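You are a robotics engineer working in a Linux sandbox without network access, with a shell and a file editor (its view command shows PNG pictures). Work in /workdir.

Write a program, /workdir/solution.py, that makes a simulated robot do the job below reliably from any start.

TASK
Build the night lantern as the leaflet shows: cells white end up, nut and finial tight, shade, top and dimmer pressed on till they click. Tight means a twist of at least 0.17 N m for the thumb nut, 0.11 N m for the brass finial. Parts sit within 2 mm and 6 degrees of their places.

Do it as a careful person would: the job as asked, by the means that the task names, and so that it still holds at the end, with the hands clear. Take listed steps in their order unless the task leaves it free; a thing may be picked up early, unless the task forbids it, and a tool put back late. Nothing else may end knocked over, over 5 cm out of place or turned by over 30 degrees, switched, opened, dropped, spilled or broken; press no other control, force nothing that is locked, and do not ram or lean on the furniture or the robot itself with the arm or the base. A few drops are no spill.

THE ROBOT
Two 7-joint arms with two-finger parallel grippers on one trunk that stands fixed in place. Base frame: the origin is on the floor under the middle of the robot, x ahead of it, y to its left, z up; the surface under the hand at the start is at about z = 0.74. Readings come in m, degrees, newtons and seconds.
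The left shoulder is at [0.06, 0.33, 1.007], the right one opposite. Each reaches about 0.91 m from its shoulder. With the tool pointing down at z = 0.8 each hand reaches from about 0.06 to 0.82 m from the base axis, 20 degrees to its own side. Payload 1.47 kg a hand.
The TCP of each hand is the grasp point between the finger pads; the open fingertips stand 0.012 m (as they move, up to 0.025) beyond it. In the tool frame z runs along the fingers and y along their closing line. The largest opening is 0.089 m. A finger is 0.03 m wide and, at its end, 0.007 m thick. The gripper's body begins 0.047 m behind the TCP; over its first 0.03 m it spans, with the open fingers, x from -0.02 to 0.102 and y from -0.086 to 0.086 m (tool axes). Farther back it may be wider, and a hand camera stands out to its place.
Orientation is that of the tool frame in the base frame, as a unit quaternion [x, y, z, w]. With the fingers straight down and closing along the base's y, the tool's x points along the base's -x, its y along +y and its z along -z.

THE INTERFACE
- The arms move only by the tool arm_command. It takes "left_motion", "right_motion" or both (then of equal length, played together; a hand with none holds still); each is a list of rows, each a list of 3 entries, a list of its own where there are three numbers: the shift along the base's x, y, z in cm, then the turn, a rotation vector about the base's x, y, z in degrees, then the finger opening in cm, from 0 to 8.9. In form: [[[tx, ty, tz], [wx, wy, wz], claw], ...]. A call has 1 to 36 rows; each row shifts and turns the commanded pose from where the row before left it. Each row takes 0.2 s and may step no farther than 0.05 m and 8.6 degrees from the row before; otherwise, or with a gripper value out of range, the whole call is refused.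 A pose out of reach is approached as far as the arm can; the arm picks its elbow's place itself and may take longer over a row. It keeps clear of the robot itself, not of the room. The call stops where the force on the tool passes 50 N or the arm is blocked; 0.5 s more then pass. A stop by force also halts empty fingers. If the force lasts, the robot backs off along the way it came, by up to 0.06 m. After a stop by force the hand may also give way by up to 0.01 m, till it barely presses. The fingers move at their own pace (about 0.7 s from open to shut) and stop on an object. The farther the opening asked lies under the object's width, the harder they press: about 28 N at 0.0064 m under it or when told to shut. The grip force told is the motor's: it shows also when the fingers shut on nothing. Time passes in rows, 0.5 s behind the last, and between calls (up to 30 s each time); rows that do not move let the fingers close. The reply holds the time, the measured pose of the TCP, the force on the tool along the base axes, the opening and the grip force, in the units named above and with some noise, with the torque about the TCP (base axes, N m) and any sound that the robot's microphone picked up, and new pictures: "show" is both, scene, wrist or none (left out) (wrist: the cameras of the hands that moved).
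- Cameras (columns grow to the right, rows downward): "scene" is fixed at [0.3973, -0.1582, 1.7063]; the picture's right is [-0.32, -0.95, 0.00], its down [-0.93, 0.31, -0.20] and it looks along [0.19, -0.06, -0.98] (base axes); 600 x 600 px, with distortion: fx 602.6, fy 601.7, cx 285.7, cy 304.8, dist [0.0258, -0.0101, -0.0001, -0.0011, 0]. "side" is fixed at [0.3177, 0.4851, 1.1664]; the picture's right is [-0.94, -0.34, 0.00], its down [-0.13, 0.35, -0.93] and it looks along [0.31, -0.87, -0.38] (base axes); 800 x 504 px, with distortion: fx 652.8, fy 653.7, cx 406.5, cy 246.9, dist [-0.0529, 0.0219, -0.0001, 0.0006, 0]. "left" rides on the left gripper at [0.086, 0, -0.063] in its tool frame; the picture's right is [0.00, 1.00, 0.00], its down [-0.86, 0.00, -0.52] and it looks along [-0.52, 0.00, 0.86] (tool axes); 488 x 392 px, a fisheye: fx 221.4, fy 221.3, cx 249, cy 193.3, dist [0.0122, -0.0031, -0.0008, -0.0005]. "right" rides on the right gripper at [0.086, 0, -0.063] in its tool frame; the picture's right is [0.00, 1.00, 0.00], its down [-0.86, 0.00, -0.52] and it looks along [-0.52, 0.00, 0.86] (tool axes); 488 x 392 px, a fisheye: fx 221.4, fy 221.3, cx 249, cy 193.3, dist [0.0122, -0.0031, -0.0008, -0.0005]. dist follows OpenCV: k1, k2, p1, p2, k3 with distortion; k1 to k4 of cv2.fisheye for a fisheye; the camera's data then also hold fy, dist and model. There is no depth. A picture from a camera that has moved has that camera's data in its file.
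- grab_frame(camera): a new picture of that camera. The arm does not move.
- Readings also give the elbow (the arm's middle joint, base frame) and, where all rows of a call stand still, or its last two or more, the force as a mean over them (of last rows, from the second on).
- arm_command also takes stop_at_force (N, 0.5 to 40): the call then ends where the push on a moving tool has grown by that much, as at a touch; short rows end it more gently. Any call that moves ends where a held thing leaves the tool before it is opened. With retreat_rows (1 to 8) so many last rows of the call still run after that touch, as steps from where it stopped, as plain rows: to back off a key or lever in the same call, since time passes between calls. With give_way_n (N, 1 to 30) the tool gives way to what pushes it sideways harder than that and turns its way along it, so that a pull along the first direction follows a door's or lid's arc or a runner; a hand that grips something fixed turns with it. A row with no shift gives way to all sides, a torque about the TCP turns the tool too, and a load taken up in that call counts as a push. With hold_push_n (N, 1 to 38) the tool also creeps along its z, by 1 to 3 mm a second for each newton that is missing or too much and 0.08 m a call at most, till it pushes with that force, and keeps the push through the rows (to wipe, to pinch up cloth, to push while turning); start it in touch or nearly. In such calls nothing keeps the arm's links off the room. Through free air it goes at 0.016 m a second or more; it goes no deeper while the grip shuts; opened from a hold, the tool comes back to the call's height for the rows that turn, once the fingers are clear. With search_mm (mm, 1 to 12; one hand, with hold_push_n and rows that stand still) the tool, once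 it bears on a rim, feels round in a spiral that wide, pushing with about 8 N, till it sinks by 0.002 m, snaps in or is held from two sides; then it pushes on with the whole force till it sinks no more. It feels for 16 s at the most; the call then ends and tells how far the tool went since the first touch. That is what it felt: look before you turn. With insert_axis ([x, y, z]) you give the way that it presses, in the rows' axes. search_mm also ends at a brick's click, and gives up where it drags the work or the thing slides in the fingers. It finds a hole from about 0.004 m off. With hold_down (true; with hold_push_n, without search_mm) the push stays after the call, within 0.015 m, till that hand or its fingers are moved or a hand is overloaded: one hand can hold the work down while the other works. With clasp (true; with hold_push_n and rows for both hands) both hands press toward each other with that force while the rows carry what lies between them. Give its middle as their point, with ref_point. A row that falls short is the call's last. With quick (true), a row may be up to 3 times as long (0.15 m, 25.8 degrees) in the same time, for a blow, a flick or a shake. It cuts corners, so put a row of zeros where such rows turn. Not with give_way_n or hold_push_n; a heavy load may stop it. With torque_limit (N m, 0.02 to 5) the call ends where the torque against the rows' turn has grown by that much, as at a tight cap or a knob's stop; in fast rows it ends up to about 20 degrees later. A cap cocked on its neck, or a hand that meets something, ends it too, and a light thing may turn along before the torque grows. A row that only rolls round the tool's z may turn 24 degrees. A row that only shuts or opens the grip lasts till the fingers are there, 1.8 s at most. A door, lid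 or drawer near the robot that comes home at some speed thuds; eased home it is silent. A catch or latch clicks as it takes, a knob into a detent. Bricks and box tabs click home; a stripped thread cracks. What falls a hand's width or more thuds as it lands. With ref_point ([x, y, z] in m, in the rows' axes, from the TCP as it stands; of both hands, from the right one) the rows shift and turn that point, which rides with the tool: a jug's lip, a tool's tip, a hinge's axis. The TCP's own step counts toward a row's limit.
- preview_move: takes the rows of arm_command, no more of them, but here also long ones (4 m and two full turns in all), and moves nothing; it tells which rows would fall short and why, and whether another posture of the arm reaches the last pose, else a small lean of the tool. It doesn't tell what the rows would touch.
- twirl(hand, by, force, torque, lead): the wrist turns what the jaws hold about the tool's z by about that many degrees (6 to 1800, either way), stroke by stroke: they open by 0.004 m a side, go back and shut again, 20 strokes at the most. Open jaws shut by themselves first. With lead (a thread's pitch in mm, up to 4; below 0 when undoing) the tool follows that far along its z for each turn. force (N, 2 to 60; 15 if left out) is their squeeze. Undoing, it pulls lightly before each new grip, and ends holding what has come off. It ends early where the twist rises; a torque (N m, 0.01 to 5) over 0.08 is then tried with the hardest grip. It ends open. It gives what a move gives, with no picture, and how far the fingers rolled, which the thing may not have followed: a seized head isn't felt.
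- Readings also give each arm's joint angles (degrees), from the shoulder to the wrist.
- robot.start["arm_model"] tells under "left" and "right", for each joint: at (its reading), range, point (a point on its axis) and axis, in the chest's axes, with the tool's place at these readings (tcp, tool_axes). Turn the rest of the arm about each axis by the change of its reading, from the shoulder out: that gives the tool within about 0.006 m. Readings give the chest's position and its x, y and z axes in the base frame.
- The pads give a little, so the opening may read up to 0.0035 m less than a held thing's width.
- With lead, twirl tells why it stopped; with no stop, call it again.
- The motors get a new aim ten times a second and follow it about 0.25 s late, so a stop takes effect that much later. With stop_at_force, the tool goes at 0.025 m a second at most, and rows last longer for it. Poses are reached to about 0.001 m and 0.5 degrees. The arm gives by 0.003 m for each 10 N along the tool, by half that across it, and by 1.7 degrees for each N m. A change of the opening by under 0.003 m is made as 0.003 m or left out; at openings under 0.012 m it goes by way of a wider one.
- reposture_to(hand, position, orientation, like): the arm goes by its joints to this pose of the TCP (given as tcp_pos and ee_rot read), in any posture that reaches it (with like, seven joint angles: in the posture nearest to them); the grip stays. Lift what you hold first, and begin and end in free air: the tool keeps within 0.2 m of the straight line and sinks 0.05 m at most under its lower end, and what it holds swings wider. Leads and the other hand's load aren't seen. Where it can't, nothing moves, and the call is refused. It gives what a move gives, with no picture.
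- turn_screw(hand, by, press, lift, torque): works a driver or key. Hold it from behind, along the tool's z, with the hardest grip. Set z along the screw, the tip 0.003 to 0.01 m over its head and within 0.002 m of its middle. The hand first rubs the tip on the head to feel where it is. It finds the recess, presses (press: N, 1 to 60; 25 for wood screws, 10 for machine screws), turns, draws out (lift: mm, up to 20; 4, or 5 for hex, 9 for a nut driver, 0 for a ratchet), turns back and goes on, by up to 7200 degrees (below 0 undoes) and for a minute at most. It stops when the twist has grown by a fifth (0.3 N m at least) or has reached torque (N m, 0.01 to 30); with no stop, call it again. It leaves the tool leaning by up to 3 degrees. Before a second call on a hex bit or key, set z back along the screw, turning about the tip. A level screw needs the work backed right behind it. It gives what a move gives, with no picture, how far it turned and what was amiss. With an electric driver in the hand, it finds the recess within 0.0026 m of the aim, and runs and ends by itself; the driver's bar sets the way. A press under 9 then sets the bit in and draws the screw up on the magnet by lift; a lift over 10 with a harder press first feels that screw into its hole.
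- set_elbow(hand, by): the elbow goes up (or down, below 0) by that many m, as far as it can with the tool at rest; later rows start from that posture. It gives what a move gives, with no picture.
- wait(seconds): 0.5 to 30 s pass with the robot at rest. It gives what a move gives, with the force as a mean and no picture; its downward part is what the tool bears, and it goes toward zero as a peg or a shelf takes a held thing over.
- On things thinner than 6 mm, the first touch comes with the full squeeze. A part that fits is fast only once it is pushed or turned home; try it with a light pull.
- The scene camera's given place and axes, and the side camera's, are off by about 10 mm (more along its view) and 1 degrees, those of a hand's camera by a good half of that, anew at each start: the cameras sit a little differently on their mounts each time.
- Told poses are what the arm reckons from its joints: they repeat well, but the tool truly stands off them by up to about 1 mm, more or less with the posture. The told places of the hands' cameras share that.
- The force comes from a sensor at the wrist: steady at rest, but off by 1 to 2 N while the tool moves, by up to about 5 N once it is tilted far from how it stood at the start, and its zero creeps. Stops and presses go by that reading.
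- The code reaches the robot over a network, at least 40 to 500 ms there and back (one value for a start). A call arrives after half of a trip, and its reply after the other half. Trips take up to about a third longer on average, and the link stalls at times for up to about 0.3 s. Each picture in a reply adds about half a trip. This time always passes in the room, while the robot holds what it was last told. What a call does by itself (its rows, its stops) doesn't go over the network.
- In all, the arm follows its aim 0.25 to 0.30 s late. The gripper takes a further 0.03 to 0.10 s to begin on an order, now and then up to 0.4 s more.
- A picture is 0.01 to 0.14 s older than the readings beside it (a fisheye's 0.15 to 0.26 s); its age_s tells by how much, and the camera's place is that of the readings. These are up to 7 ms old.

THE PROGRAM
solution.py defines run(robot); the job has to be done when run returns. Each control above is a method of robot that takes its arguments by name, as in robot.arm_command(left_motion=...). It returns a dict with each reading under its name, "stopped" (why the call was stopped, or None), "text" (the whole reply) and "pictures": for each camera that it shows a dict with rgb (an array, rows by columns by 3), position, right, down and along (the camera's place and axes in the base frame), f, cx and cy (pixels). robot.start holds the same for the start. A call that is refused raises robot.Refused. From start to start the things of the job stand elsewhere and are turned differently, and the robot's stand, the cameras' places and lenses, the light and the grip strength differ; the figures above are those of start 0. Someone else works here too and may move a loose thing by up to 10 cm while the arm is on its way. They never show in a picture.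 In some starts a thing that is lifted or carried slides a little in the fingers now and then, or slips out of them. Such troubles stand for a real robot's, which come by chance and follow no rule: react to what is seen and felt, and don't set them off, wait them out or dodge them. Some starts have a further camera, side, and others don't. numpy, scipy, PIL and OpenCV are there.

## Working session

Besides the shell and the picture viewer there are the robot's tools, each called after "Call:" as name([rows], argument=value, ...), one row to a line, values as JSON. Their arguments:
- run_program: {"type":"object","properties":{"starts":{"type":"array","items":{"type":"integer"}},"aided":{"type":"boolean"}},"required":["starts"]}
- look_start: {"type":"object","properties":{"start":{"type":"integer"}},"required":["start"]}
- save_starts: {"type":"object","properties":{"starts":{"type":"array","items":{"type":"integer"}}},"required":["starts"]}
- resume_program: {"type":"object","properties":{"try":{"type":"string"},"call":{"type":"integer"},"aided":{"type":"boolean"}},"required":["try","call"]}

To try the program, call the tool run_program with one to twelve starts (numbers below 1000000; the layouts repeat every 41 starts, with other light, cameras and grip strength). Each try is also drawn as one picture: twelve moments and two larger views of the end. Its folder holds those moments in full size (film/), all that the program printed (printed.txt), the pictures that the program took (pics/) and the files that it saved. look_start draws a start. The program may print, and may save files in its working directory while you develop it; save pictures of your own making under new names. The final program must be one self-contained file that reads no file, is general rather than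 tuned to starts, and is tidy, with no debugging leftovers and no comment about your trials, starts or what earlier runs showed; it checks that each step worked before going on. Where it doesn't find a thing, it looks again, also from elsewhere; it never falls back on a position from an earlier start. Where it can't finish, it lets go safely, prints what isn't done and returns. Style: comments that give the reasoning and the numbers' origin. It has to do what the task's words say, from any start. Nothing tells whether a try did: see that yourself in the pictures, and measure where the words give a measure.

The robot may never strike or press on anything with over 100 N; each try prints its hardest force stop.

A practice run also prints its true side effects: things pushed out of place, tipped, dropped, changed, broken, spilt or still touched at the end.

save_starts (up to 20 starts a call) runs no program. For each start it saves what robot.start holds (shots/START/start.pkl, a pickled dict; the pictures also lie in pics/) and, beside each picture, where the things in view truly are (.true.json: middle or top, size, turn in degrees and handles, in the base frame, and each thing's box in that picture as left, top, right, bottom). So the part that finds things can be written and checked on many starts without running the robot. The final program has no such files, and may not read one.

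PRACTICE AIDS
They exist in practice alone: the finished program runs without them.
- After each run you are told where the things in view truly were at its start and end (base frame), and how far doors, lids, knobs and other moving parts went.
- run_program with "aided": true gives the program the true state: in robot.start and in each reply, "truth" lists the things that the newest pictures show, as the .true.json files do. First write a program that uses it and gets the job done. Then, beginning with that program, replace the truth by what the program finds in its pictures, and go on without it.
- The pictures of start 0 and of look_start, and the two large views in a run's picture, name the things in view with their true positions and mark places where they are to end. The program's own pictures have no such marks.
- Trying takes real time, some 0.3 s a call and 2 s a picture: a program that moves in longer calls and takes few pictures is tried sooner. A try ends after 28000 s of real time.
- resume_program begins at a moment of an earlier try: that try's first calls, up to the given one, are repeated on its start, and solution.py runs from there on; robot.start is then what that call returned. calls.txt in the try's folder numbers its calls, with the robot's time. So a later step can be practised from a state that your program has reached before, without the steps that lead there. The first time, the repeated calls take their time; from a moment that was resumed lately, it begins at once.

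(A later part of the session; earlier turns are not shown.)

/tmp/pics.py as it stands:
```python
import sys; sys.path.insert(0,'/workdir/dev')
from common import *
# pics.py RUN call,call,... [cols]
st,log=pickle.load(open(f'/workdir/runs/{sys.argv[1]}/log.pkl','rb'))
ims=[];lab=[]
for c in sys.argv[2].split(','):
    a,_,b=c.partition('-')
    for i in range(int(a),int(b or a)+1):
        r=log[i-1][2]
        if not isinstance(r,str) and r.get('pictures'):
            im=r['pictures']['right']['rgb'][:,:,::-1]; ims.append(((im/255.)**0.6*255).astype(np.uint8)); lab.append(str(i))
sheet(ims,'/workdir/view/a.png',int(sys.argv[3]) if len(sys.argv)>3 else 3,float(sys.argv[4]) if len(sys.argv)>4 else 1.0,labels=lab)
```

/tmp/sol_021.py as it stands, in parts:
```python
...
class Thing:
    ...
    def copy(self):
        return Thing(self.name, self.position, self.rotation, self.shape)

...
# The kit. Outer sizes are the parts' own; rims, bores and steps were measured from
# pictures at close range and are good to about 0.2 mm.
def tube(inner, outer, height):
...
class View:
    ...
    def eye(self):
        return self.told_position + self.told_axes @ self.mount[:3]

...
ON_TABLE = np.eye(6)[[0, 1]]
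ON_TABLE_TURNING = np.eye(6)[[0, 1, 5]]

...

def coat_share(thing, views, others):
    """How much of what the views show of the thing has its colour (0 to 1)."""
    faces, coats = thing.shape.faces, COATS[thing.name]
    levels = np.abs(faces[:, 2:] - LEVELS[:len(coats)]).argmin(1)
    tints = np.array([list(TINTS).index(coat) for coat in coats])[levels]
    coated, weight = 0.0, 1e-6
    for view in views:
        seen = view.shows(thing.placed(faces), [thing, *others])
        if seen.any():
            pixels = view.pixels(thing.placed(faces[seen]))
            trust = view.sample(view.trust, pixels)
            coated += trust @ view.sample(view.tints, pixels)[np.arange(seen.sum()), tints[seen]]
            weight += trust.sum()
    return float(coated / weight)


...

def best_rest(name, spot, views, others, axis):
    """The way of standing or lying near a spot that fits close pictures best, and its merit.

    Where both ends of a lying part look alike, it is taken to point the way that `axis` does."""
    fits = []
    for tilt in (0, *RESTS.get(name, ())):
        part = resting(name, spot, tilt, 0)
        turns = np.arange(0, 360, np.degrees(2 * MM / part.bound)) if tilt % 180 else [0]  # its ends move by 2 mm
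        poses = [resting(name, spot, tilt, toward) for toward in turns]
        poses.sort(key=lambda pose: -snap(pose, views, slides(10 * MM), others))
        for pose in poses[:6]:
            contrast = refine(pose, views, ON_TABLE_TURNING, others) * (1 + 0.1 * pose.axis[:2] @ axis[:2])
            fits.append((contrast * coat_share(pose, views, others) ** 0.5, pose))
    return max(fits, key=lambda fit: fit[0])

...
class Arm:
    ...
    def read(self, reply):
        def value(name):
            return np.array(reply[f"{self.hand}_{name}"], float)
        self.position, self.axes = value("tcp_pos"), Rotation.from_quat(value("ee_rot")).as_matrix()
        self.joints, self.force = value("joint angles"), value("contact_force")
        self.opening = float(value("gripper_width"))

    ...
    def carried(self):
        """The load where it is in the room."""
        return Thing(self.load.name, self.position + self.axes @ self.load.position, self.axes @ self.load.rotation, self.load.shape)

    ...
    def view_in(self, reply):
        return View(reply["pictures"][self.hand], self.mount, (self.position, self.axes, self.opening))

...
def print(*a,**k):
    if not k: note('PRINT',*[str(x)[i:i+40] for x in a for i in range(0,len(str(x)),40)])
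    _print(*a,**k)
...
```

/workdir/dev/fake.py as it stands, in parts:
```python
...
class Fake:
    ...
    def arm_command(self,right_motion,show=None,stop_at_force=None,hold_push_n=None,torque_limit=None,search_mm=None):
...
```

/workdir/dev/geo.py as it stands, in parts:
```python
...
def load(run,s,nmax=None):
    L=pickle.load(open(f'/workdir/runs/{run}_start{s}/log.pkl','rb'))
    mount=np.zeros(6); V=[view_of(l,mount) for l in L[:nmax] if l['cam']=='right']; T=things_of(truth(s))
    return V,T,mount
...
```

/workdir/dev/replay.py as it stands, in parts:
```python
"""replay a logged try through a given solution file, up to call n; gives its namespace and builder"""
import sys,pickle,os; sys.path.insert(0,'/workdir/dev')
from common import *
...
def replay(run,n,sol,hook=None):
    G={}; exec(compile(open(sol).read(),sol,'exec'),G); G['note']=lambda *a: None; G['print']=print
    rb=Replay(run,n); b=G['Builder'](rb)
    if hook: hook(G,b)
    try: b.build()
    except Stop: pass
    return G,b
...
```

View /workdir/view/a.png

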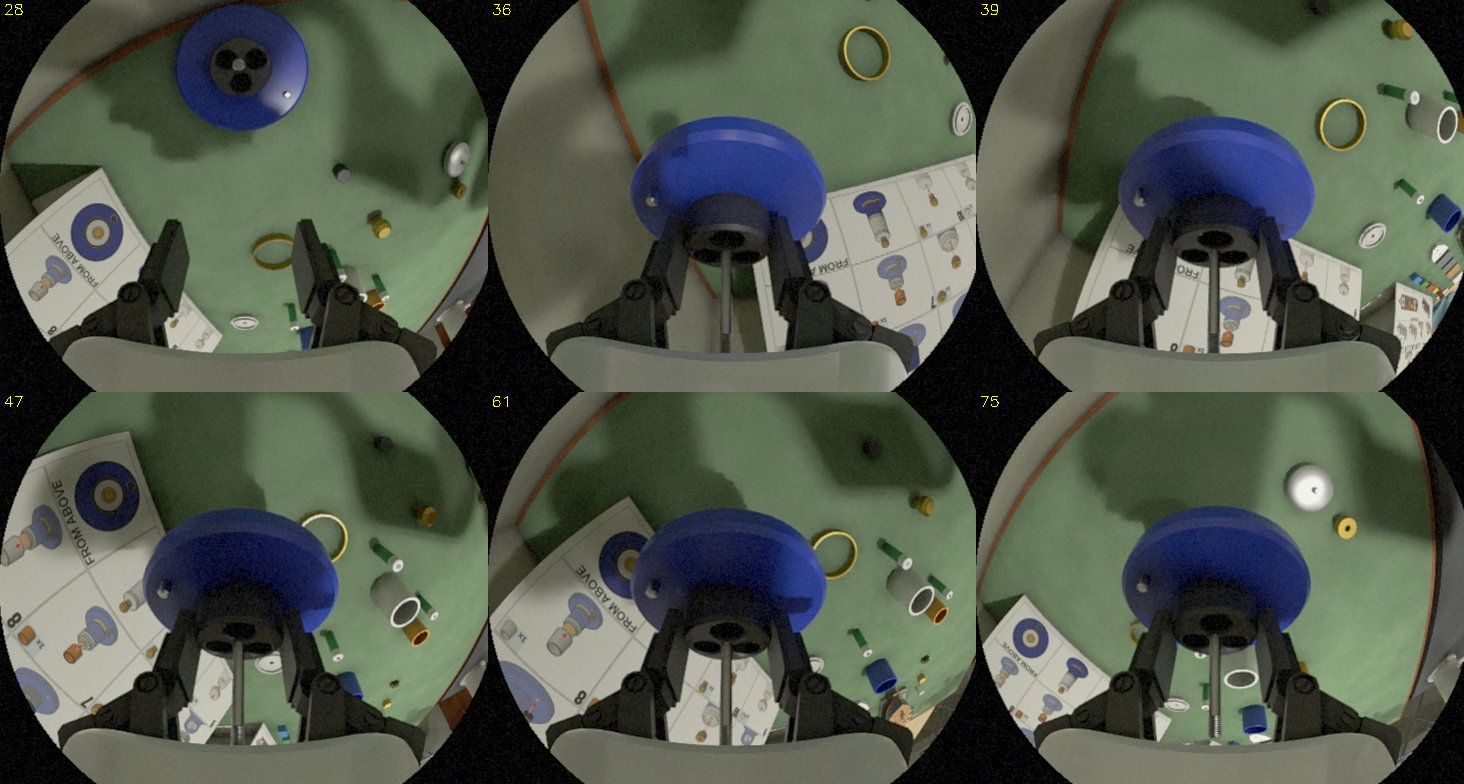

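```bash
cd /workdir; cat > /tmp/tq.py <<'E'
import pickle,sys,glob,numpy as np
from scipy.spatial.transform import Rotation as Rot
for run in sorted(glob.glob('/workdir/runs/'+sys.argv[1]+'*')):
    st,log=pickle.load(open(run+'/log.pkl','rb'))
    for i,(n,kw,r) in enumerate(log):
        if kw.get('torque_limit',0)>0.12:
            yaw=lambda r: round(np.degrees(np.arctan2(*Rot.from_quat(r['right_ee_rot']).as_matrix()[[1,0],0])),1)
            print(run[-8:],i+1,round(kw['torque_limit'],3),[(x[2]['right_moment'][2],round(x[2]['right_gripper_width']*1e3,1)) for x in log[i-6:i+3] if not isinstance(x[2],str)], yaw(log[i-1][2]),yaw(r))
            if len(sys.argv)>2: print('    ',r['stopped'])
E
python3 /tmp/tq.py 021 v | cut -c1-260
cat > /tmp/o1.py <<'E'
import sys; sys.path.insert(0,'/workdir/dev')
from replay import *
G,b=replay('021_start6',36,'/tmp/sol_021.py')
arm=b.arm; r=arm.robot.rec[35][2]; arm.read(r); v=arm.view_in(r)
th=arm.carried(); im=((r['pictures']['right']['rgb'][:,:,::-1]/255.)**0.6*255).astype(np.uint8); im=cv2.resize(im,None,fx=2,fy=2)
for p in G['Outline'](v,th).pixels: cv2.circle(im,tuple(int(2*x+.5) for x in p),1,(0,0,255),-1)
cv2.imwrite('/workdir/view/a.png',im); print(th.tilt)
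E
python3 /tmp/o1.py
```

```text
1_start1 262 0.255 [(-0.01, 23.1), (-0.02, 31.3), (-0.02, 31.3), (-0.02, 31.6), (-0.02, 31.6), (-0.04, 23.1), (-0.13, 23.1), (-0.02, 31.6), (-0.02, 31.6)] 117.8 65.6
     stopped in row 19 (right hand): the torque grew by the amount asked; the commanded pose is now the measured one
1_start1 399 0.165 [(-0.1, 24.8), (-0.02, 32.8), (-0.02, 32.8), (-0.02, 32.8), (-0.03, 32.8), (-0.03, 24.8), (-0.05, 24.8), (-0.03, 32.8), (-0.02, 32.8)] 141.8 128.0
     stopped in row 6 (right hand): the torque grew by the amount asked; the commanded pose is now the measured one
_start17 278 0.255 [(-0.03, 23.1), (0.0, 31.4), (0.0, 31.4), (-0.01, 31.4), (0.0, 31.4), (0.0, 23.1), (-0.05, 23.1), (0.01, 31.4), (0.0, 31.7)] 159.1 98.2
     stopped in row 21 (right hand): the torque grew by the amount asked; the commanded pose is now the measured one
_start17 428 0.165 [(-0.06, 24.8), (0.01, 32.3), (0.0, 32.3), (-0.01, 32.3), (-0.01, 32.3), (0.0, 24.8), (-0.07, 24.4), (0.0, 33.3), (0.0, 33.3)] 161.1 128.9
     stopped in row 12 (right hand): the torque grew by the amount asked; the commanded pose is now the measured one
_start21 276 0.255 [(0.03, 23.1), (0.01, 31.3), (0.01, 31.3), (0.01, 31.3), (0.01, 31.3), (0.01, 23.1), (0.01, 23.1), (0.01, 31.6), (0.0, 31.6)] 117.2 105.4
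     stopped in row 5 (right hand): the torque grew by the amount asked; the commanded pose is now the measured one
_start21 689 0.165 [(-0.07, 24.8), (-0.01, 32.6), (0.0, 32.6), (-0.02, 32.6), (-0.02, 32.6), (-0.01, 24.8), (-0.09, 24.5), (-0.02, 33.3), (-0.01, 33.3)] 160.0 129.8
     stopped in row 12 (right hand): the torque grew by the amount asked; the commanded pose is now the measured one
_start25 306 0.255 [(0.01, 23.1), (0.0, 31.7), (0.0, 31.7), (0.0, 31.7), (0.0, 31.7), (0.01, 23.1), (-0.11, 23.1), (0.0, 31.7), (-0.01, 31.7)] 133.6 62.8
     stopped in row 26 (right hand): the torque grew by the amount asked; the commanded pose is now the measured one
_start25 444 0.165 [(-0.08, 24.9), (0.0, 32.8), (0.0, 32.8), (0.0, 32.8), (0.0, 32.8), (-0.01, 24.9), (-0.08, 24.9), (0.0, 32.8), (-0.01, 32.8)] 104.8 71.7
     stopped in row 12 (right hand): the torque grew by the amount asked; the commanded pose is now the measured one
1_start5 249 0.255 [(-0.01, 24.9), (0.01, 32.8), (0.01, 32.8), (0.0, 32.8), (0.0, 32.8), (0.0, 24.9), (-0.12, 23.1), (0.01, 32.3), (0.0, 32.3)] 128.7 109.6
     stopped in row 8 (right hand): the torque grew by the amount asked; the commanded pose is now the measured one
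1_start5 385 0.165 [(-0.07, 24.9), (0.0, 33.7), (0.0, 33.7), (0.0, 33.7), (0.0, 33.7), (0.0, 24.9), (0.0, 24.4), (0.0, 24.4), (0.0, 24.4)] 141.5 139.0
     stopped in row 3 (right hand): the torque grew by the amount asked; the commanded pose is now the measured one
1_start6 327 0.255 [(-0.02, 23.2), (-0.01, 31.2), (-0.01, 31.2), (-0.01, 31.5), (0.0, 31.2), (0.01, 23.2), (-0.04, 23.2), (-0.01, 31.5), (-0.01, 31.5)] 142.7 78.0
     stopped in row 23 (right hand): the torque grew by the amount asked; the commanded pose is now the measured one
1_start6 463 0.165 [(-0.09, 24.9), (-0.01, 32.9), (-0.01, 32.9), (0.0, 32.9), (-0.01, 32.9), (0.0, 24.9), (-0.08, 24.9), (-0.01, 33.3), (-0.02, 33.3)] 143.4 118.2
     stopped in row 10 (right hand): the torque grew by the amount asked; the commanded pose is now the measured one
14.668757734279662
```

View /workdir/view/a.png

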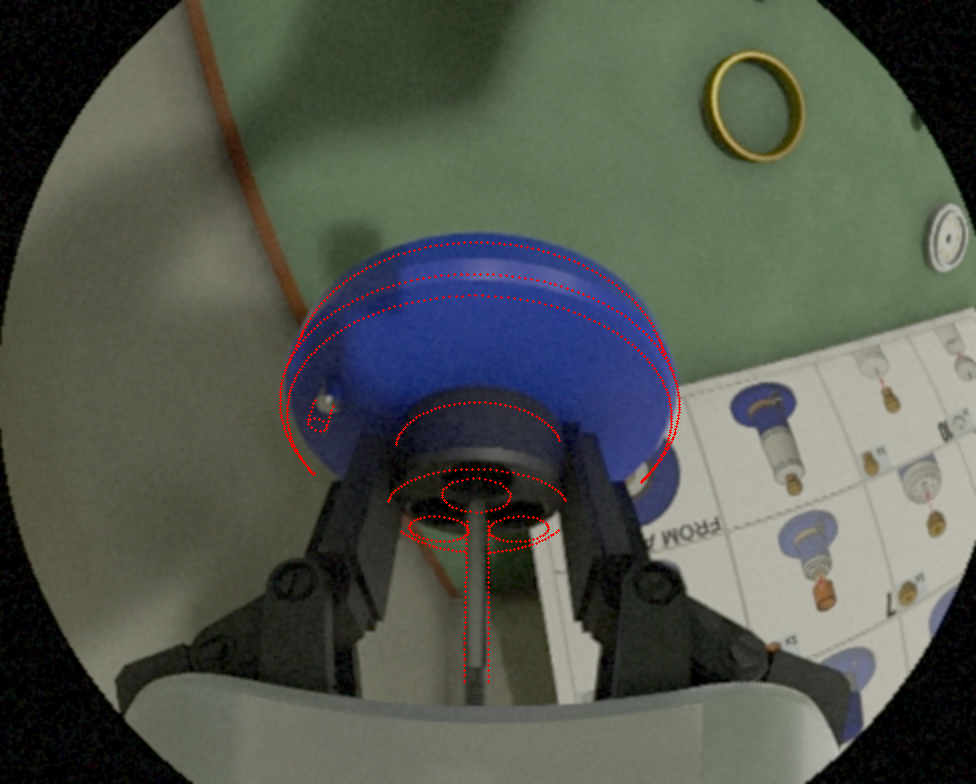

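```bash
cd /workdir; ls runs/021_start5; cat > /tmp/tq2.py <<'E'
import pickle,sys,glob,numpy as np,re
from scipy.spatial.transform import Rotation as Rot
yaw=lambda r: np.degrees(np.arctan2(*Rot.from_quat(r['right_ee_rot']).as_matrix()[[1,0],0]))
wrap=lambda d,p=360: (d+p/2)%p-p/2
T={ # start: nut0,nut1,fin0,fin1,foot0,foot1
6:(99,-168,-65,-55,19,19),17:(-175,-103,-84,-167,-84,-84),25:(-141,-49,-135,-152,-85,-85),1:(-108,-136,-33,85,-13,-13),5:(-133,132,-106,112,-140,-140),21:(-7,40,None,140,-85,-85)}
for s,t in T.items():
    run=f'/workdir/runs/021_start{s}'
    st,log=pickle.load(open(run+'/log.pkl','rb')); notes=[l.split() for l in open(run+'/notes.txt')]
    for name,y0,y1,per in(('nut',t[0],t[1],45),('finial',t[2],t[3],30)):
        if y0 is None: continue
        m=[int(n[0]) for n in notes if n[2]=='MOUNT' and n[3]==name][-1]
        g=[int(n[0]) for n in notes if n[2]=='grip' and n[3]==name and int(n[0])>m][0]
        ti=[int(n[0]) for n in notes if n[2]=='tighten' and int(n[0])>m][0]
        first=[i for i in range(g,ti) if log[i][1].get('torque_limit') and abs(sum(np.linalg.norm(r[1]) for r in log[i][1]['right_motion'])-165)<1]
        c=first[-1]
        rel=y0-yaw(log[g-1][2])
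        ycatch=yaw(log[c-1][2])+rel
        hand=[]
        for i in range(c,ti):
            if log[i][1].get('torque_limit'):
                ask=sum(np.linalg.norm(r[1]) for r in log[i][1]['right_motion']); d=-(yaw(log[i][2])-yaw(log[i-1][2])); hand.append(ask/2+wrap(d-ask/2))
        print(s,name,'pecks',len(first),'rel',round(wrap(rel,per)),'true turn mod 360',round(wrap(ycatch-y1)),'hand',round(sum(hand[:-1])-2160),'+',round(hand[-1]),'end rel',round(wrap(y1-yaw(log[ti-1][2]),per)), 'w',log[g-1][2]['right_gripper_width'])
E
python3 /tmp/tq2.py
```

```text
calls.txt
film
film.png
log.pkl
notes.txt
pics
printed.txt
solution.py
tags.pkl
6 nut pecks 1 rel -6 true turn mod 360 72 hand -9 + 65 end rel -21 w 0.0249
6 finial pecks 1 rel 10 true turn mod 360 5 hand -9 + 25 end rel 7 w 0.0249
17 nut pecks 1 rel -10 true turn mod 360 63 hand -8 + 61 end rel -21 w 0.0244
17 finial pecks 1 rel 6 true turn mod 360 8 hand -11 + 32 end rel 4 w 0.0248
25 nut pecks 1 rel -21 true turn mod 360 73 hand 1 + 71 end rel -22 w 0.0231
25 finial pecks 1 rel -15 true turn mod 360 17 hand -13 + 33 end rel -14 w 0.0249
1 nut pecks 1 rel -18 true turn mod 360 73 hand 17 + 52 end rel -22 w 0.0231
1 finial pecks 1 rel -3 true turn mod 360 2 hand -6 + 14 end rel -13 w 0.0248
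5 nut pecks 1 rel 2 true turn mod 360 5 hand 7 + 19 end rel 22 w 0.0249
5 finial pecks 1 rel 14 true turn mod 360 -8 hand -6 + 2 end rel 3 w 0.0249
21 nut pecks 1 rel -7 true turn mod 360 13 hand -12 + 12 end rel -20 w 0.0248
```

```bash
cd /workdir; grep -n -l "moment\|torque" dev/*.py; cat > /tmp/tq3.py <<'E'
import pickle,sys,glob,numpy as np
from scipy.spatial.transform import Rotation as Rot
yaw=lambda r: np.degrees(np.arctan2(*Rot.from_quat(r['right_ee_rot']).as_matrix()[[1,0],0]))
wrap=lambda d,p=360: (d+p/2)%p-p/2
for run in sorted(glob.glob('/workdir/runs/0[01]*')):
    try: st,log=pickle.load(open(run+'/log.pkl','rb'))
    except Exception: continue
    prev=st
    for i,(n,kw,r) in enumerate(log,1):
        if isinstance(r,str) or 'time_s' not in r: continue
        if n=='twirl' or kw.get('torque_limit') and (r['stopped'] or kw['torque_limit']>0.12):
            print(run[-12:],i,n,{k:v for k,v in kw.items() if 'motion' not in k},len(kw.get('right_motion',[])),np.round(kw.get('right_motion',[[0,0]])[0][1],1),round(wrap(yaw(prev)-yaw(r)),1),r['right_moment'],r['right_gripper_width'],(r['stopped'] or '')[:150 if n=='twirl' else 17], r.get('heard') or '')
        prev=r
E
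python3 /tmp/tq3.py | cut -c1-330
```

```text
dev/fake.py
dev/x1.py
dev/x3.py
dev/x4.py
/010_start11 306 twirl {'hand': 'right', 'by': 360, 'force': 15, 'torque': 0.24, 'lead': 1.5} 0 0 -179.9 [0.04, 0.02, 0.0] 0.0376  
/010_start11 308 twirl {'hand': 'right', 'by': 360, 'force': 15, 'torque': 0.24, 'lead': 1.5} 0 0 -0.2 [0.05, 0.01, 0.01] 0.0376  
/010_start11 310 twirl {'hand': 'right', 'by': 360, 'force': 15, 'torque': 0.24, 'lead': 1.5} 0 0 -0.0 [0.04, 0.0, 0.0] 0.0376  
/010_start11 312 twirl {'hand': 'right', 'by': 360, 'force': 15, 'torque': 0.24, 'lead': 1.5} 0 0 0.1 [0.03, -0.02, 0.0] 0.0372  
/010_start11 314 twirl {'hand': 'right', 'by': 360, 'force': 15, 'torque': 0.24, 'lead': 1.5} 0 0 0.1 [0.05, -0.02, 0.0] 0.0365  
/010_start11 316 twirl {'hand': 'right', 'by': 360, 'force': 15, 'torque': 0.24, 'lead': 1.5} 0 0 -0.1 [0.03, 0.0, 0.0] 0.0357  
/010_start11 318 twirl {'hand': 'right', 'by': 360, 'force': 15, 'torque': 0.24, 'lead': 1.5} 0 0 -173.6 [0.07, 0.05, 0.0] 0.0357 the twist at the wrist rose to the torque asked for 
/010_start16 300 twirl {'hand': 'right', 'by': 360, 'force': 15, 'torque': 0.24, 'lead': 1.5} 0 0 179.8 [-0.01, -0.07, -0.03] 0.0353  
/010_start16 302 twirl {'hand': 'right', 'by': 360, 'force': 15, 'torque': 0.24, 'lead': 1.5} 0 0 -0.0 [0.01, -0.07, -0.02] 0.0353  
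/010_start16 304 twirl {'hand': 'right', 'by': 360, 'force': 15, 'torque': 0.24, 'lead': 1.5} 0 0 0.1 [-0.01, -0.08, -0.01] 0.0353  
/010_start16 306 twirl {'hand': 'right', 'by': 360, 'force': 15, 'torque': 0.24, 'lead': 1.5} 0 0 -23.3 [-0.03, -0.04, -0.02] 0.0353  
/010_start16 308 twirl {'hand': 'right', 'by': 360, 'force': 15, 'torque': 0.24, 'lead': 1.5} 0 0 -0.2 [-0.04, -0.02, -0.02] 0.0353  
/010_start16 310 twirl {'hand': 'right', 'by': 360, 'force': 15, 'torque': 0.24, 'lead': 1.5} 0 0 0.2 [-0.03, -0.06, -0.02] 0.0353  
/010_start16 312 twirl {'hand': 'right', 'by': 360, 'force': 15, 'torque': 0.24, 'lead': 1.5} 0 0 173.5 [-0.04, -0.08, -0.02] 0.0353 the twist at the wrist rose to the torque asked for 
/010_start16 459 twirl {'hand': 'right', 'by': 360, 'force': 15, 'torque': 0.16, 'lead': 1.5} 0 0 179.8 [0.0, -0.08, -0.01] 0.0375  
/010_start16 461 twirl {'hand': 'right', 'by': 360, 'force': 15, 'torque': 0.16, 'lead': 1.5} 0 0 0.1 [0.07, -0.03, -0.01] 0.0375  
/010_start16 463 twirl {'hand': 'right', 'by': 360, 'force': 15, 'torque': 0.16, 'lead': 1.5} 0 0 -0.1 [0.05, -0.08, -0.02] 0.0375  
/010_start16 465 twirl {'hand': 'right', 'by': 360, 'force': 15, 'torque': 0.16, 'lead': 1.5} 0 0 0.1 [0.05, -0.09, -0.02] 0.0375  
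/010_start16 467 twirl {'hand': 'right', 'by': 360, 'force': 15, 'torque': 0.16, 'lead': 1.5} 0 0 -0.2 [0.05, -0.06, -0.02] 0.0375  
/010_start16 469 twirl {'hand': 'right', 'by': 360, 'force': 15, 'torque': 0.16, 'lead': 1.5} 0 0 -60.1 [0.06, -0.11, -0.02] 0.0375 the twist at the wrist rose to the torque asked for 
/010_start18 302 twirl {'hand': 'right', 'by': 360, 'force': 15, 'torque': 0.24, 'lead': 1.5} 0 0 180.0 [0.06, 0.02, -0.01] 0.0352  
/010_start18 304 twirl {'hand': 'right', 'by': 360, 'force': 15, 'torque': 0.24, 'lead': 1.5} 0 0 0.1 [0.07, 0.03, 0.0] 0.0352  
/010_start18 306 twirl {'hand': 'right', 'by': 360, 'force': 15, 'torque': 0.24, 'lead': 1.5} 0 0 0.0 [0.01, 0.01, -0.01] 0.0352  
/010_start18 308 twirl {'hand': 'right', 'by': 360, 'force': 15, 'torque': 0.24, 'lead': 1.5} 0 0 0.4 [0.07, -0.02, -0.01] 0.0352  
/010_start18 310 twirl {'hand': 'right', 'by': 360, 'force': 15, 'torque': 0.24, 'lead': 1.5} 0 0 -0.0 [0.09, 0.01, -0.01] 0.0352  
/010_start18 312 twirl {'hand': 'right', 'by': 360, 'force': 15, 'torque': 0.24, 'lead': 1.5} 0 0 0.1 [0.07, 0.03, -0.01] 0.0352  
/010_start18 314 twirl {'hand': 'right', 'by': 360, 'force': 15, 'torque': 0.24, 'lead': 1.5} 0 0 -127.9 [0.03, 0.05, -0.01] 0.0352 the twist at the wrist rose to the torque asked for 
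/013_start18 105 arm_command {'torque_limit': 0.12, 'hold_push_n': 3} 14 [  0.3  -0.  -22.9] 73.3 [0.05, 0.0, -0.06] 0.0232 stopped in row 4  
/017_start11 422 arm_command {'hold_push_n': 4, 'torque_limit': 0.1} 14 [ -0.    0.  -22.5] 41.0 [-0.01, -0.02, -0.02] 0.0232 stopped in row 3  
/017_start11 428 arm_command {'hold_push_n': 14, 'torque_limit': 0.255} 36 [-0. -0. -3.] 59.5 [0.05, 0.0, -0.09] 0.0232 stopped in row 21 
/017_start11 596 arm_command {'hold_push_n': 4, 'torque_limit': 0.1} 14 [ -0.    0.  -22.5] -103.3 [0.08, -0.04, -0.06] 0.0247 stopped in row 13 
/017_start11 602 arm_command {'hold_push_n': 14, 'torque_limit': 0.165} 36 [ 0.  0. -3.] 17.4 [0.08, 0.0, -0.06] 0.0247 stopped in row 7  
s/017_start2 336 arm_command {'hold_push_n': 4, 'torque_limit': 0.1} 14 [  0.   -0.  -22.5] -54.4 [0.05, -0.02, 0.01] 0.0232 stopped in row 14 
s/017_start2 342 arm_command {'hold_push_n': 14, 'torque_limit': 0.255} 36 [-0. -0. -3.] 58.9 [-0.01, -0.01, -0.13] 0.0232 stopped in row 22 
s/017_start2 485 arm_command {'hold_push_n': 4, 'torque_limit': 0.1} 14 [ -0.   -0.  -22.5] 77.4 [-0.06, -0.04, -0.09] 0.0247 stopped in row 5  
s/017_start2 491 arm_command {'hold_push_n': 14, 'torque_limit': 0.165} 36 [ 0. -0. -3.] 37.4 [-0.06, -0.02, -0.08] 0.0247 stopped in row 14 
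```

```bash
cd /workdir; cat > dev/y1.py <<'E'
import numpy as np
from scipy.spatial.transform import Rotation as Rot
def run(robot):
    r=robot.start
    yaw=lambda r: np.degrees(np.arctan2(*Rot.from_quat(r['right_ee_rot']).as_matrix()[[1,0],0]))
    y0=yaw(r)
    def show(t,r): print(t,round((y0-yaw(r)+90)%360-90,1),r['right_moment'],r['right_contact_force'],r['right_gripper_width'],round(r['right_tcp_pos'][2]*1e3,1),r.get('stopped'),r.get('heard'))
    show('start',r)
    still=[[0,0,0],[0,0,0],0]
    r=robot.arm_command(right_motion=[still]*4,hold_push_n=14); show('push',r)
    for i in range(32):
        r=robot.arm_command(right_motion=[[[0,0,0],[0,0,-3],0],still],hold_push_n=14); show(i,r)
        if r['right_moment'][2]<-0.33 or r['right_moment'][2]>0.33: break
    for i in range(3):
        r=robot.wait(seconds=1); show('wait',r)
E
cp dev/y1.py solution.py; sed -n 268,280p runs/021_start21/calls.txt
```

```text
268 480.0 s arm_command
269 481.2 s arm_command
270 483.4 s arm_command
271 484.4 s arm_command
272 485.3 s arm_command
273 486.9 s arm_command
274 487.8 s arm_command
275 488.8 s arm_command
276 491.4 s arm_command
277 493.0 s arm_command
278 493.9 s arm_command
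279 495.1 s arm_command
280 496.4 s reposture_to
```

Call:
resume_program(try="021_start21", call=276)

```text
start 21: the program ran to its end; ended at 532 s after 36 calls; force stops 0; side effects: lamp plate is still touched; lamp nut is still touched; picture: runs/022_start21/film.png
truly, at the start (base frame, m): lantern foot middle [0.665, -0.158, 0.783], turned -85.0 degrees; green cell middle [0.602, 0.066, 0.765], turned 79.0 degrees; green cell middle [0.662, 0.025, 0.765], turned -34.0 degrees; green cell middle [0.633, -0.257, 0.765], turned -23.0 degrees; battery barrel middle [0.796, -0.148, 0.766], turned 73.0 degrees; brass collar middle [0.75, 0.074, 0.746], turned -89.0 degrees; light plate middle [0.475, 0.037, 0.747], turned 107.0 degrees; amber filter middle [0.582, -0.04, 0.757], turned -95.0 degrees; thumb nut middle [0.569, -0.294, 0.748], turned -7.0 degrees; lantern shade middle [0.671, -0.351, 0.766], turned -109.0 degrees; lantern top middle [0.741, -0.268, 0.753], turned -120.0 degrees; brass finial middle [0.597, -0.418, 0.754], turned 172.0 degrees; dimmer cap middle [0.548, -0.224, 0.747], turned -3.0 degrees; anchor winch middle [0.575, 0.165, 0.747], turned -90.0 degrees; deck crane middle [0.575, 0.25, 0.755], turned -90.0 degrees; foremast middle [0.675, 0.165, 0.771], turned -90.0 degrees
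truly, at the end (base frame, m): lantern foot middle [0.665, -0.157, 0.783], turned -86.0 degrees; green cell middle [0.658, -0.148, 0.781], turned -156.0 degrees; green cell middle [0.659, -0.168, 0.781], turned 91.0 degrees; green cell middle [0.677, -0.157, 0.781], turned 132.0 degrees; battery barrel middle [0.665, -0.157, 0.782], turned 69.0 degrees; brass collar middle [0.665, -0.157, 0.762], turned -91.0 degrees; light plate middle [0.665, -0.157, 0.815], turned 106.0 degrees; amber filter middle [0.582, -0.04, 0.757], turned -95.0 degrees; thumb nut middle [0.665, -0.157, 0.825], turned -42.0 degrees; lantern shade middle [0.671, -0.351, 0.766], turned -109.0 degrees; lantern top middle [0.741, -0.268, 0.753], turned -120.0 degrees; brass finial middle [0.597, -0.418, 0.754], turned 172.0 degrees; dimmer cap middle [0.622, -0.161, 0.764], turned -154.0 degrees; lantern leaflet middle [0.981, -0.088, 0.873], turned -87.0 degrees; foremast middle [0.675, 0.165, 0.771], turned -90.0 degrees; anchor winch middle [0.575, 0.165, 0.747], turned -90.0 degrees
 is now the measured one None
push -0.2 [0.05, 0.2, 0.08] [-7.6, -1.6, 13.7] 0.0231 849.9 None None
0 2.3 [0.08, 0.21, 0.25] [-7.4, -1.7, 13.8] 0.0231 849.7 None None
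1 5.1 [0.08, 0.3, 0.26] [-7.0, -1.5, 13.9] 0.0235 849.6 None None
2 8.2 [0.05, 0.19, 0.23] [-7.8, -1.5, 13.5] 0.0235 849.4 None None
3 11.4 [0.05, 0.24, 0.22] [-7.0, -2.0, 13.4] 0.0241 848.5 None None
4 14.4 [0.06, 0.25, 0.1] [-6.5, -1.7, 12.7] 0.0245 847.8 None None
5 17.6 [0.06, 0.21, 0.1] [-7.3, -1.6, 13.4] 0.0245 847.7 None None
6 20.3 [0.08, 0.26, 0.1] [-7.0, -1.5, 13.7] 0.0241 847.7 None None
7 23.6 [0.04, 0.27, 0.1] [-6.8, -1.3, 14.1] 0.0241 847.7 None None
8 26.6 [0.09, 0.41, 0.11] [-5.9, -1.5, 13.9] 0.0241 847.6 None None
9 29.3 [-0.01, 0.27, 0.13] [-6.8, -1.1, 13.7] 0.0241 847.6 None None
10 32.4 [0.04, 0.3, 0.15] [-6.6, -1.2, 13.9] 0.0241 847.6 None None
11 35.3 [0.04, 0.27, 0.17] [-7.1, -1.1, 13.8] 0.0241 847.6 None None
12 38.4 [0.04, 0.24, 0.14] [-7.2, -1.2, 13.9] 0.0241 847.6 None None
13 41.3 [0.06, 0.24, 0.16] [-6.8, -1.2, 14.0] 0.0241 847.6 None None
14 44.3 [0.05, 0.24, 0.15] [-6.6, -0.9, 14.4] 0.0241 847.5 None None
15 47.2 [0.02, 0.25, 0.18] [-6.3, -0.9, 14.0] 0.0241 847.7 None None
16 50.3 [-0.02, 0.28, 0.2] [-6.1, -0.8, 13.6] 0.0241 847.7 None None
17 53.3 [0.09, 0.29, 0.2] [-3.5, -1.6, 12.9] 0.0241 847.7 None None
18 56.2 [0.03, 0.28, 0.26] [-3.4, -1.6, 12.7] 0.0241 847.7 None None
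19 59.3 [0.08, 0.38, 0.23] [-3.9, -1.6, 14.2] 0.0241 847.7 None None
20 62.2 [0.09, 0.33, 0.3] [-4.5, -1.4, 14.7] 0.0241 847.7 None None
21 65.2 [0.12, 0.31, 0.23] [-3.9, -1.5, 13.2] 0.0245 847.6 None None
22 68.3 [0.04, 0.18, 0.25] [-4.3, -1.7, 12.9] 0.0245 847.6 None None
23 71.3 [-0.04, 0.15, 0.3] [-3.9, -1.3, 12.8] 0.0245 847.6 None None
24 74.0 [0.11, 0.31, 0.29] [-4.4, -1.5, 14.6] 0.0245 847.6 None None
25 77.1 [0.05, 0.35, 0.32] [-3.7, -1.1, 14.5] 0.0245 847.6 None None
26 79.9 [0.04, 0.28, 0.3] [-4.2, -0.9, 13.8] 0.0245 847.6 None None
27 83.1 [0.11, 0.37, 0.3] [-3.8, -1.5, 14.0] 0.0245 847.5 None None
28 86.1 [0.06, 0.29, 0.25] [-4.2, -1.1, 14.5] 0.0245 847.5 None None
29 89.5 [-0.03, 0.16, 0.18] [-4.9, -0.8, 14.7] 0.0245 847.5 None None
30 92.5 [-0.04, 0.13, 0.2] [-1.9, -0.7, 13.6] 0.0245 847.5 None None
31 95.2 [0.04, 0.14, 0.24] [-1.0, -1.0, 13.3] 0.0248 847.1 None None
wait 95.4 [0.06, 0.13, 0.19] [-1.1, -0.9, 13.4] 0.0248 847.1 None None
wait 95.4 [0.07, 0.14, 0.16] [-1.0, -0.9, 13.3] 0.0248 847.1 None None
wait 95.4 [0.05, 0.16, 0.17] [-0.9, -0.9, 13.2] 0.0248 847.1 None None
```

```bash
cd /workdir; sed -i 's/hold_push_n=14/hold_push_n=2/g; s/range(32)/range(34)/' solution.py; sed -i "s/    for i in range(3):/    for i in range(2):/" solution.py
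```

```text
(no output)
```

Call:
resume_program(try="021_start21", call=276)

```text
start 21: the program ran to its end; ended at 502 s after 8 calls; force stops 0; side effects: lamp nut is still touched; picture: runs/023_start21/film.png
truly, at the start (base frame, m): lantern foot middle [0.665, -0.158, 0.783], turned -85.0 degrees; green cell middle [0.602, 0.066, 0.765], turned 79.0 degrees; green cell middle [0.662, 0.025, 0.765], turned -34.0 degrees; green cell middle [0.633, -0.257, 0.765], turned -23.0 degrees; battery barrel middle [0.796, -0.148, 0.766], turned 73.0 degrees; brass collar middle [0.75, 0.074, 0.746], turned -89.0 degrees; light plate middle [0.475, 0.037, 0.747], turned 107.0 degrees; amber filter middle [0.582, -0.04, 0.757], turned -95.0 degrees; thumb nut middle [0.569, -0.294, 0.748], turned -7.0 degrees; lantern shade middle [0.671, -0.351, 0.766], turned -109.0 degrees; lantern top middle [0.741, -0.268, 0.753], turned -120.0 degrees; brass finial middle [0.597, -0.418, 0.754], turned 172.0 degrees; dimmer cap middle [0.548, -0.224, 0.747], turned -3.0 degrees; anchor winch middle [0.575, 0.165, 0.747], turned -90.0 degrees; deck crane middle [0.575, 0.25, 0.755], turned -90.0 degrees; foremast middle [0.675, 0.165, 0.771], turned -90.0 degrees
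truly, at the end (base frame, m): lantern foot middle [0.664, -0.158, 0.783], turned -86.0 degrees; battery barrel middle [0.664, -0.158, 0.782], turned 70.0 degrees; brass collar middle [0.664, -0.157, 0.762], turned -90.0 degrees; light plate middle [0.664, -0.157, 0.815], turned 106.0 degrees; amber filter middle [0.582, -0.04, 0.757], turned -95.0 degrees; thumb nut middle [0.664, -0.158, 0.825], turned 27.0 degrees; lantern shade middle [0.671, -0.351, 0.766], turned -109.0 degrees; lantern top middle [0.741, -0.268, 0.753], turned -120.0 degrees; brass finial middle [0.597, -0.418, 0.754], turned 172.0 degrees; dimmer cap middle [0.621, -0.161, 0.764], turned -154.0 degrees; lantern leaflet middle [0.981, -0.088, 0.873], turned -87.0 degrees; foremast middle [0.675, 0.165, 0.771], turned -90.0 degrees; anchor winch middle [0.575, 0.165, 0.747], turned -90.0 degrees; crane tower middle [0.575, 0.33, 0.755], turned -90.0 degrees; bow deck middle [0.77, 0.242, 0.746], turned -90.0 degrees; deck crane middle [0.575, 0.25, 0.755], turned -90.0 degrees
start 0.0 [0.1, 0.07, 0.01] [-0.6, -0.9, -0.2] 0.0231 850.0 stopped in row 5 (right hand): the torque grew by the amount asked; the commanded pose is now the measured one None
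push -0.2 [0.07, 0.05, 0.03] [0.2, -0.9, 1.4] 0.0231 850.0 None None
0 2.3 [0.15, -0.06, 0.21] [-1.3, -1.3, 2.9] 0.0231 850.0 None None
1 5.4 [0.1, 0.01, 0.23] [-1.0, -0.6, 2.8] 0.0231 849.9 None None
2 8.2 [0.14, 0.1, 0.27] [0.1, -0.9, 1.7] 0.0231 849.9 None None
3 11.2 [0.06, -0.02, 0.31] [-0.8, -1.2, 2.8] 0.0235 849.9 None None
4 14.2 [0.05, 0.06, 0.35] [-0.9, -0.9, 2.8] 0.0235 849.9 None None
wait 14.7 [0.03, -0.01, 0.17] [-0.5, -0.6, 2.7] 0.0235 849.9 None None
wait 14.7 [0.07, 0.04, 0.12] [0.7, -0.4, 2.4] 0.0235 849.9 None None
```

```bash
cd /workdir; python3 /tmp/pics.py 021_start8 190-197 4 0.9; cp view/a.png view/b.png; python3 /tmp/pics.py 021_start15 305-312 3 0.9
```

```text
(no output)
```

View /workdir/view/b.png

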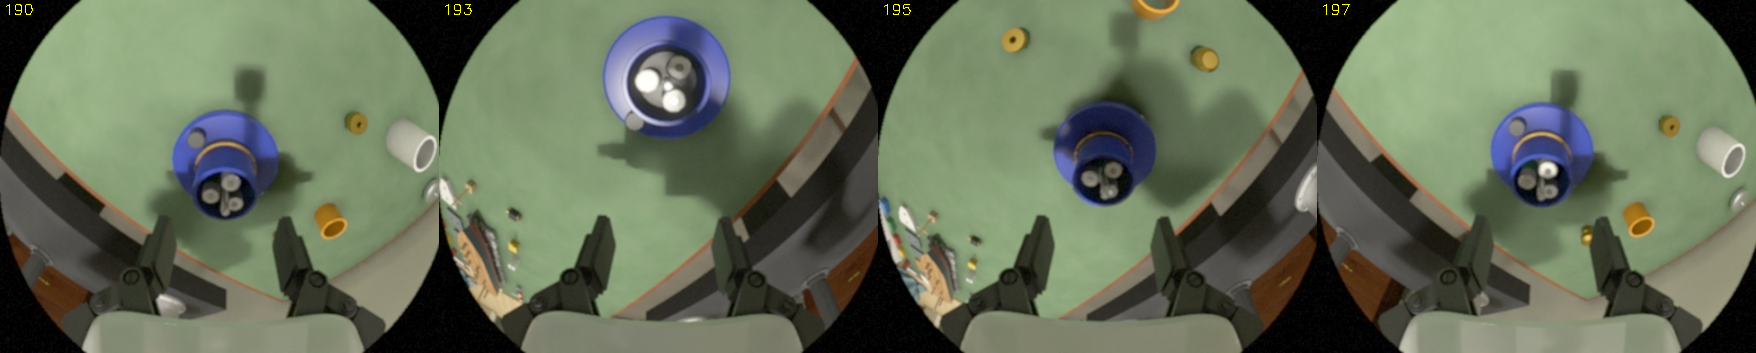

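View /workdir/view/a.png

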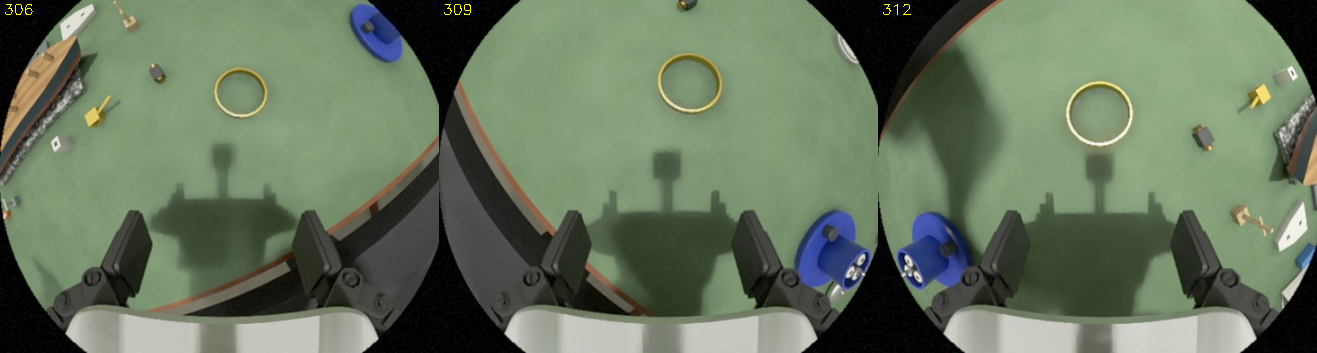

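```bash
cd /workdir; cat > /tmp/o2.py <<'E'
import sys; sys.path.insert(0,'/workdir/dev')
from replay import *
np.set_printoptions(precision=2,suppress=True,linewidth=200)
def hook(G,b):
    B=G['Builder']; old=B.inspect
    def inspect(self,part):
        view=self.arm.view_in(self.arm.robot.rec[self.arm.robot.i][2]); others=[t for t in self.room.things if t is not part]
        row=[]
        for dz in range(-4,20,1):
            t=part.copy(); t.position[2]+=dz*1e-3; row.append(G['snap'](t,[view],np.zeros((1,6)),others))
        t=part.copy(); c=G['refine'](t,[view],np.eye(6)[[2]],others)
        if part.name=='collar': print(part.name,np.array(row),round(c,2),round((t.position-part.position)[2]*1e3,1))
        return old(self,part)
    B.inspect=inspect
for run,n in [('021_start8',191),('021_start1',190),('021_start5',170)]:
    G,b=replay(run,n,'/tmp/sol_021.py',hook)
E
export OMP_NUM_THREADS=1; python3 /tmp/o2.py &
cat > /tmp/o3.py <<'E'
import sys; sys.path.insert(0,'/workdir/dev')
from replay import *
np.set_printoptions(precision=2,suppress=True,linewidth=200)
def hook(G,b):
    old=G['best_rest']
    def br(name,spot,views,others,axis):
        print('spot',spot*1e3)
        for tilt in(0,180):
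            for reach in(10,20):
                p=G['resting'](name,spot,tilt,0); c=G['snap'](p,views,G['slides'](reach*1e-3),others); c=G['refine'](p,views,G['ON_TABLE_TURNING'],others)
                print(tilt,reach,p.middle*1e3,round(c,2),round(G['coat_share'](p,views,others),2))
        return old(name,spot,views,others,axis)
    G['best_rest']=br
G,b=replay('021_start21',433,'/tmp/sol_021.py',hook)
E
python3 /tmp/o3.py; wait; python3 /tmp/pics.py 021_start21 424-435,443 3 0.9
```

```text
top: it has slid in the fingers
finial: the fingers did not close on the finial
finial: the finial slipped out of the fingers
spot [ 688. -328.  740.]
0 10 [ 685.25 -321.45  754.1 ] 0.2 0.83
0 20 [ 685.25 -321.45  754.1 ] 0.2 0.83
180 10 [ 688.19 -326.36  754.1 ] 0.17 0.91
180 20 [ 688.19 -326.36  754.1 ] 0.17 0.91
dimmer: the fingers did not close on the dimmer
collar [0.33 0.38 0.36 0.36 0.36 0.35 0.35 0.31 0.34 0.35 0.34 0.36 0.36 0.34 0.35 0.32 0.31 0.29 0.26 0.23 0.23 0.24 0.24 0.23] 0.36 -0.1
collar: it does not lie in its place
collar [0.36 0.36 0.33 0.37 0.39 0.41 0.39 0.38 0.37 0.35 0.36 0.33 0.32 0.32 0.3  0.29 0.28 0.28 0.25 0.24 0.21 0.17 0.18 0.16] 0.4 1.4
collar [0.32 0.35 0.39 0.4  0.36 0.36 0.36 0.34 0.33 0.33 0.33 0.31 0.31 0.32 0.31 0.3  0.28 0.26 0.23 0.21 0.21 0.2  0.18 0.19] 0.36 0.1
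```

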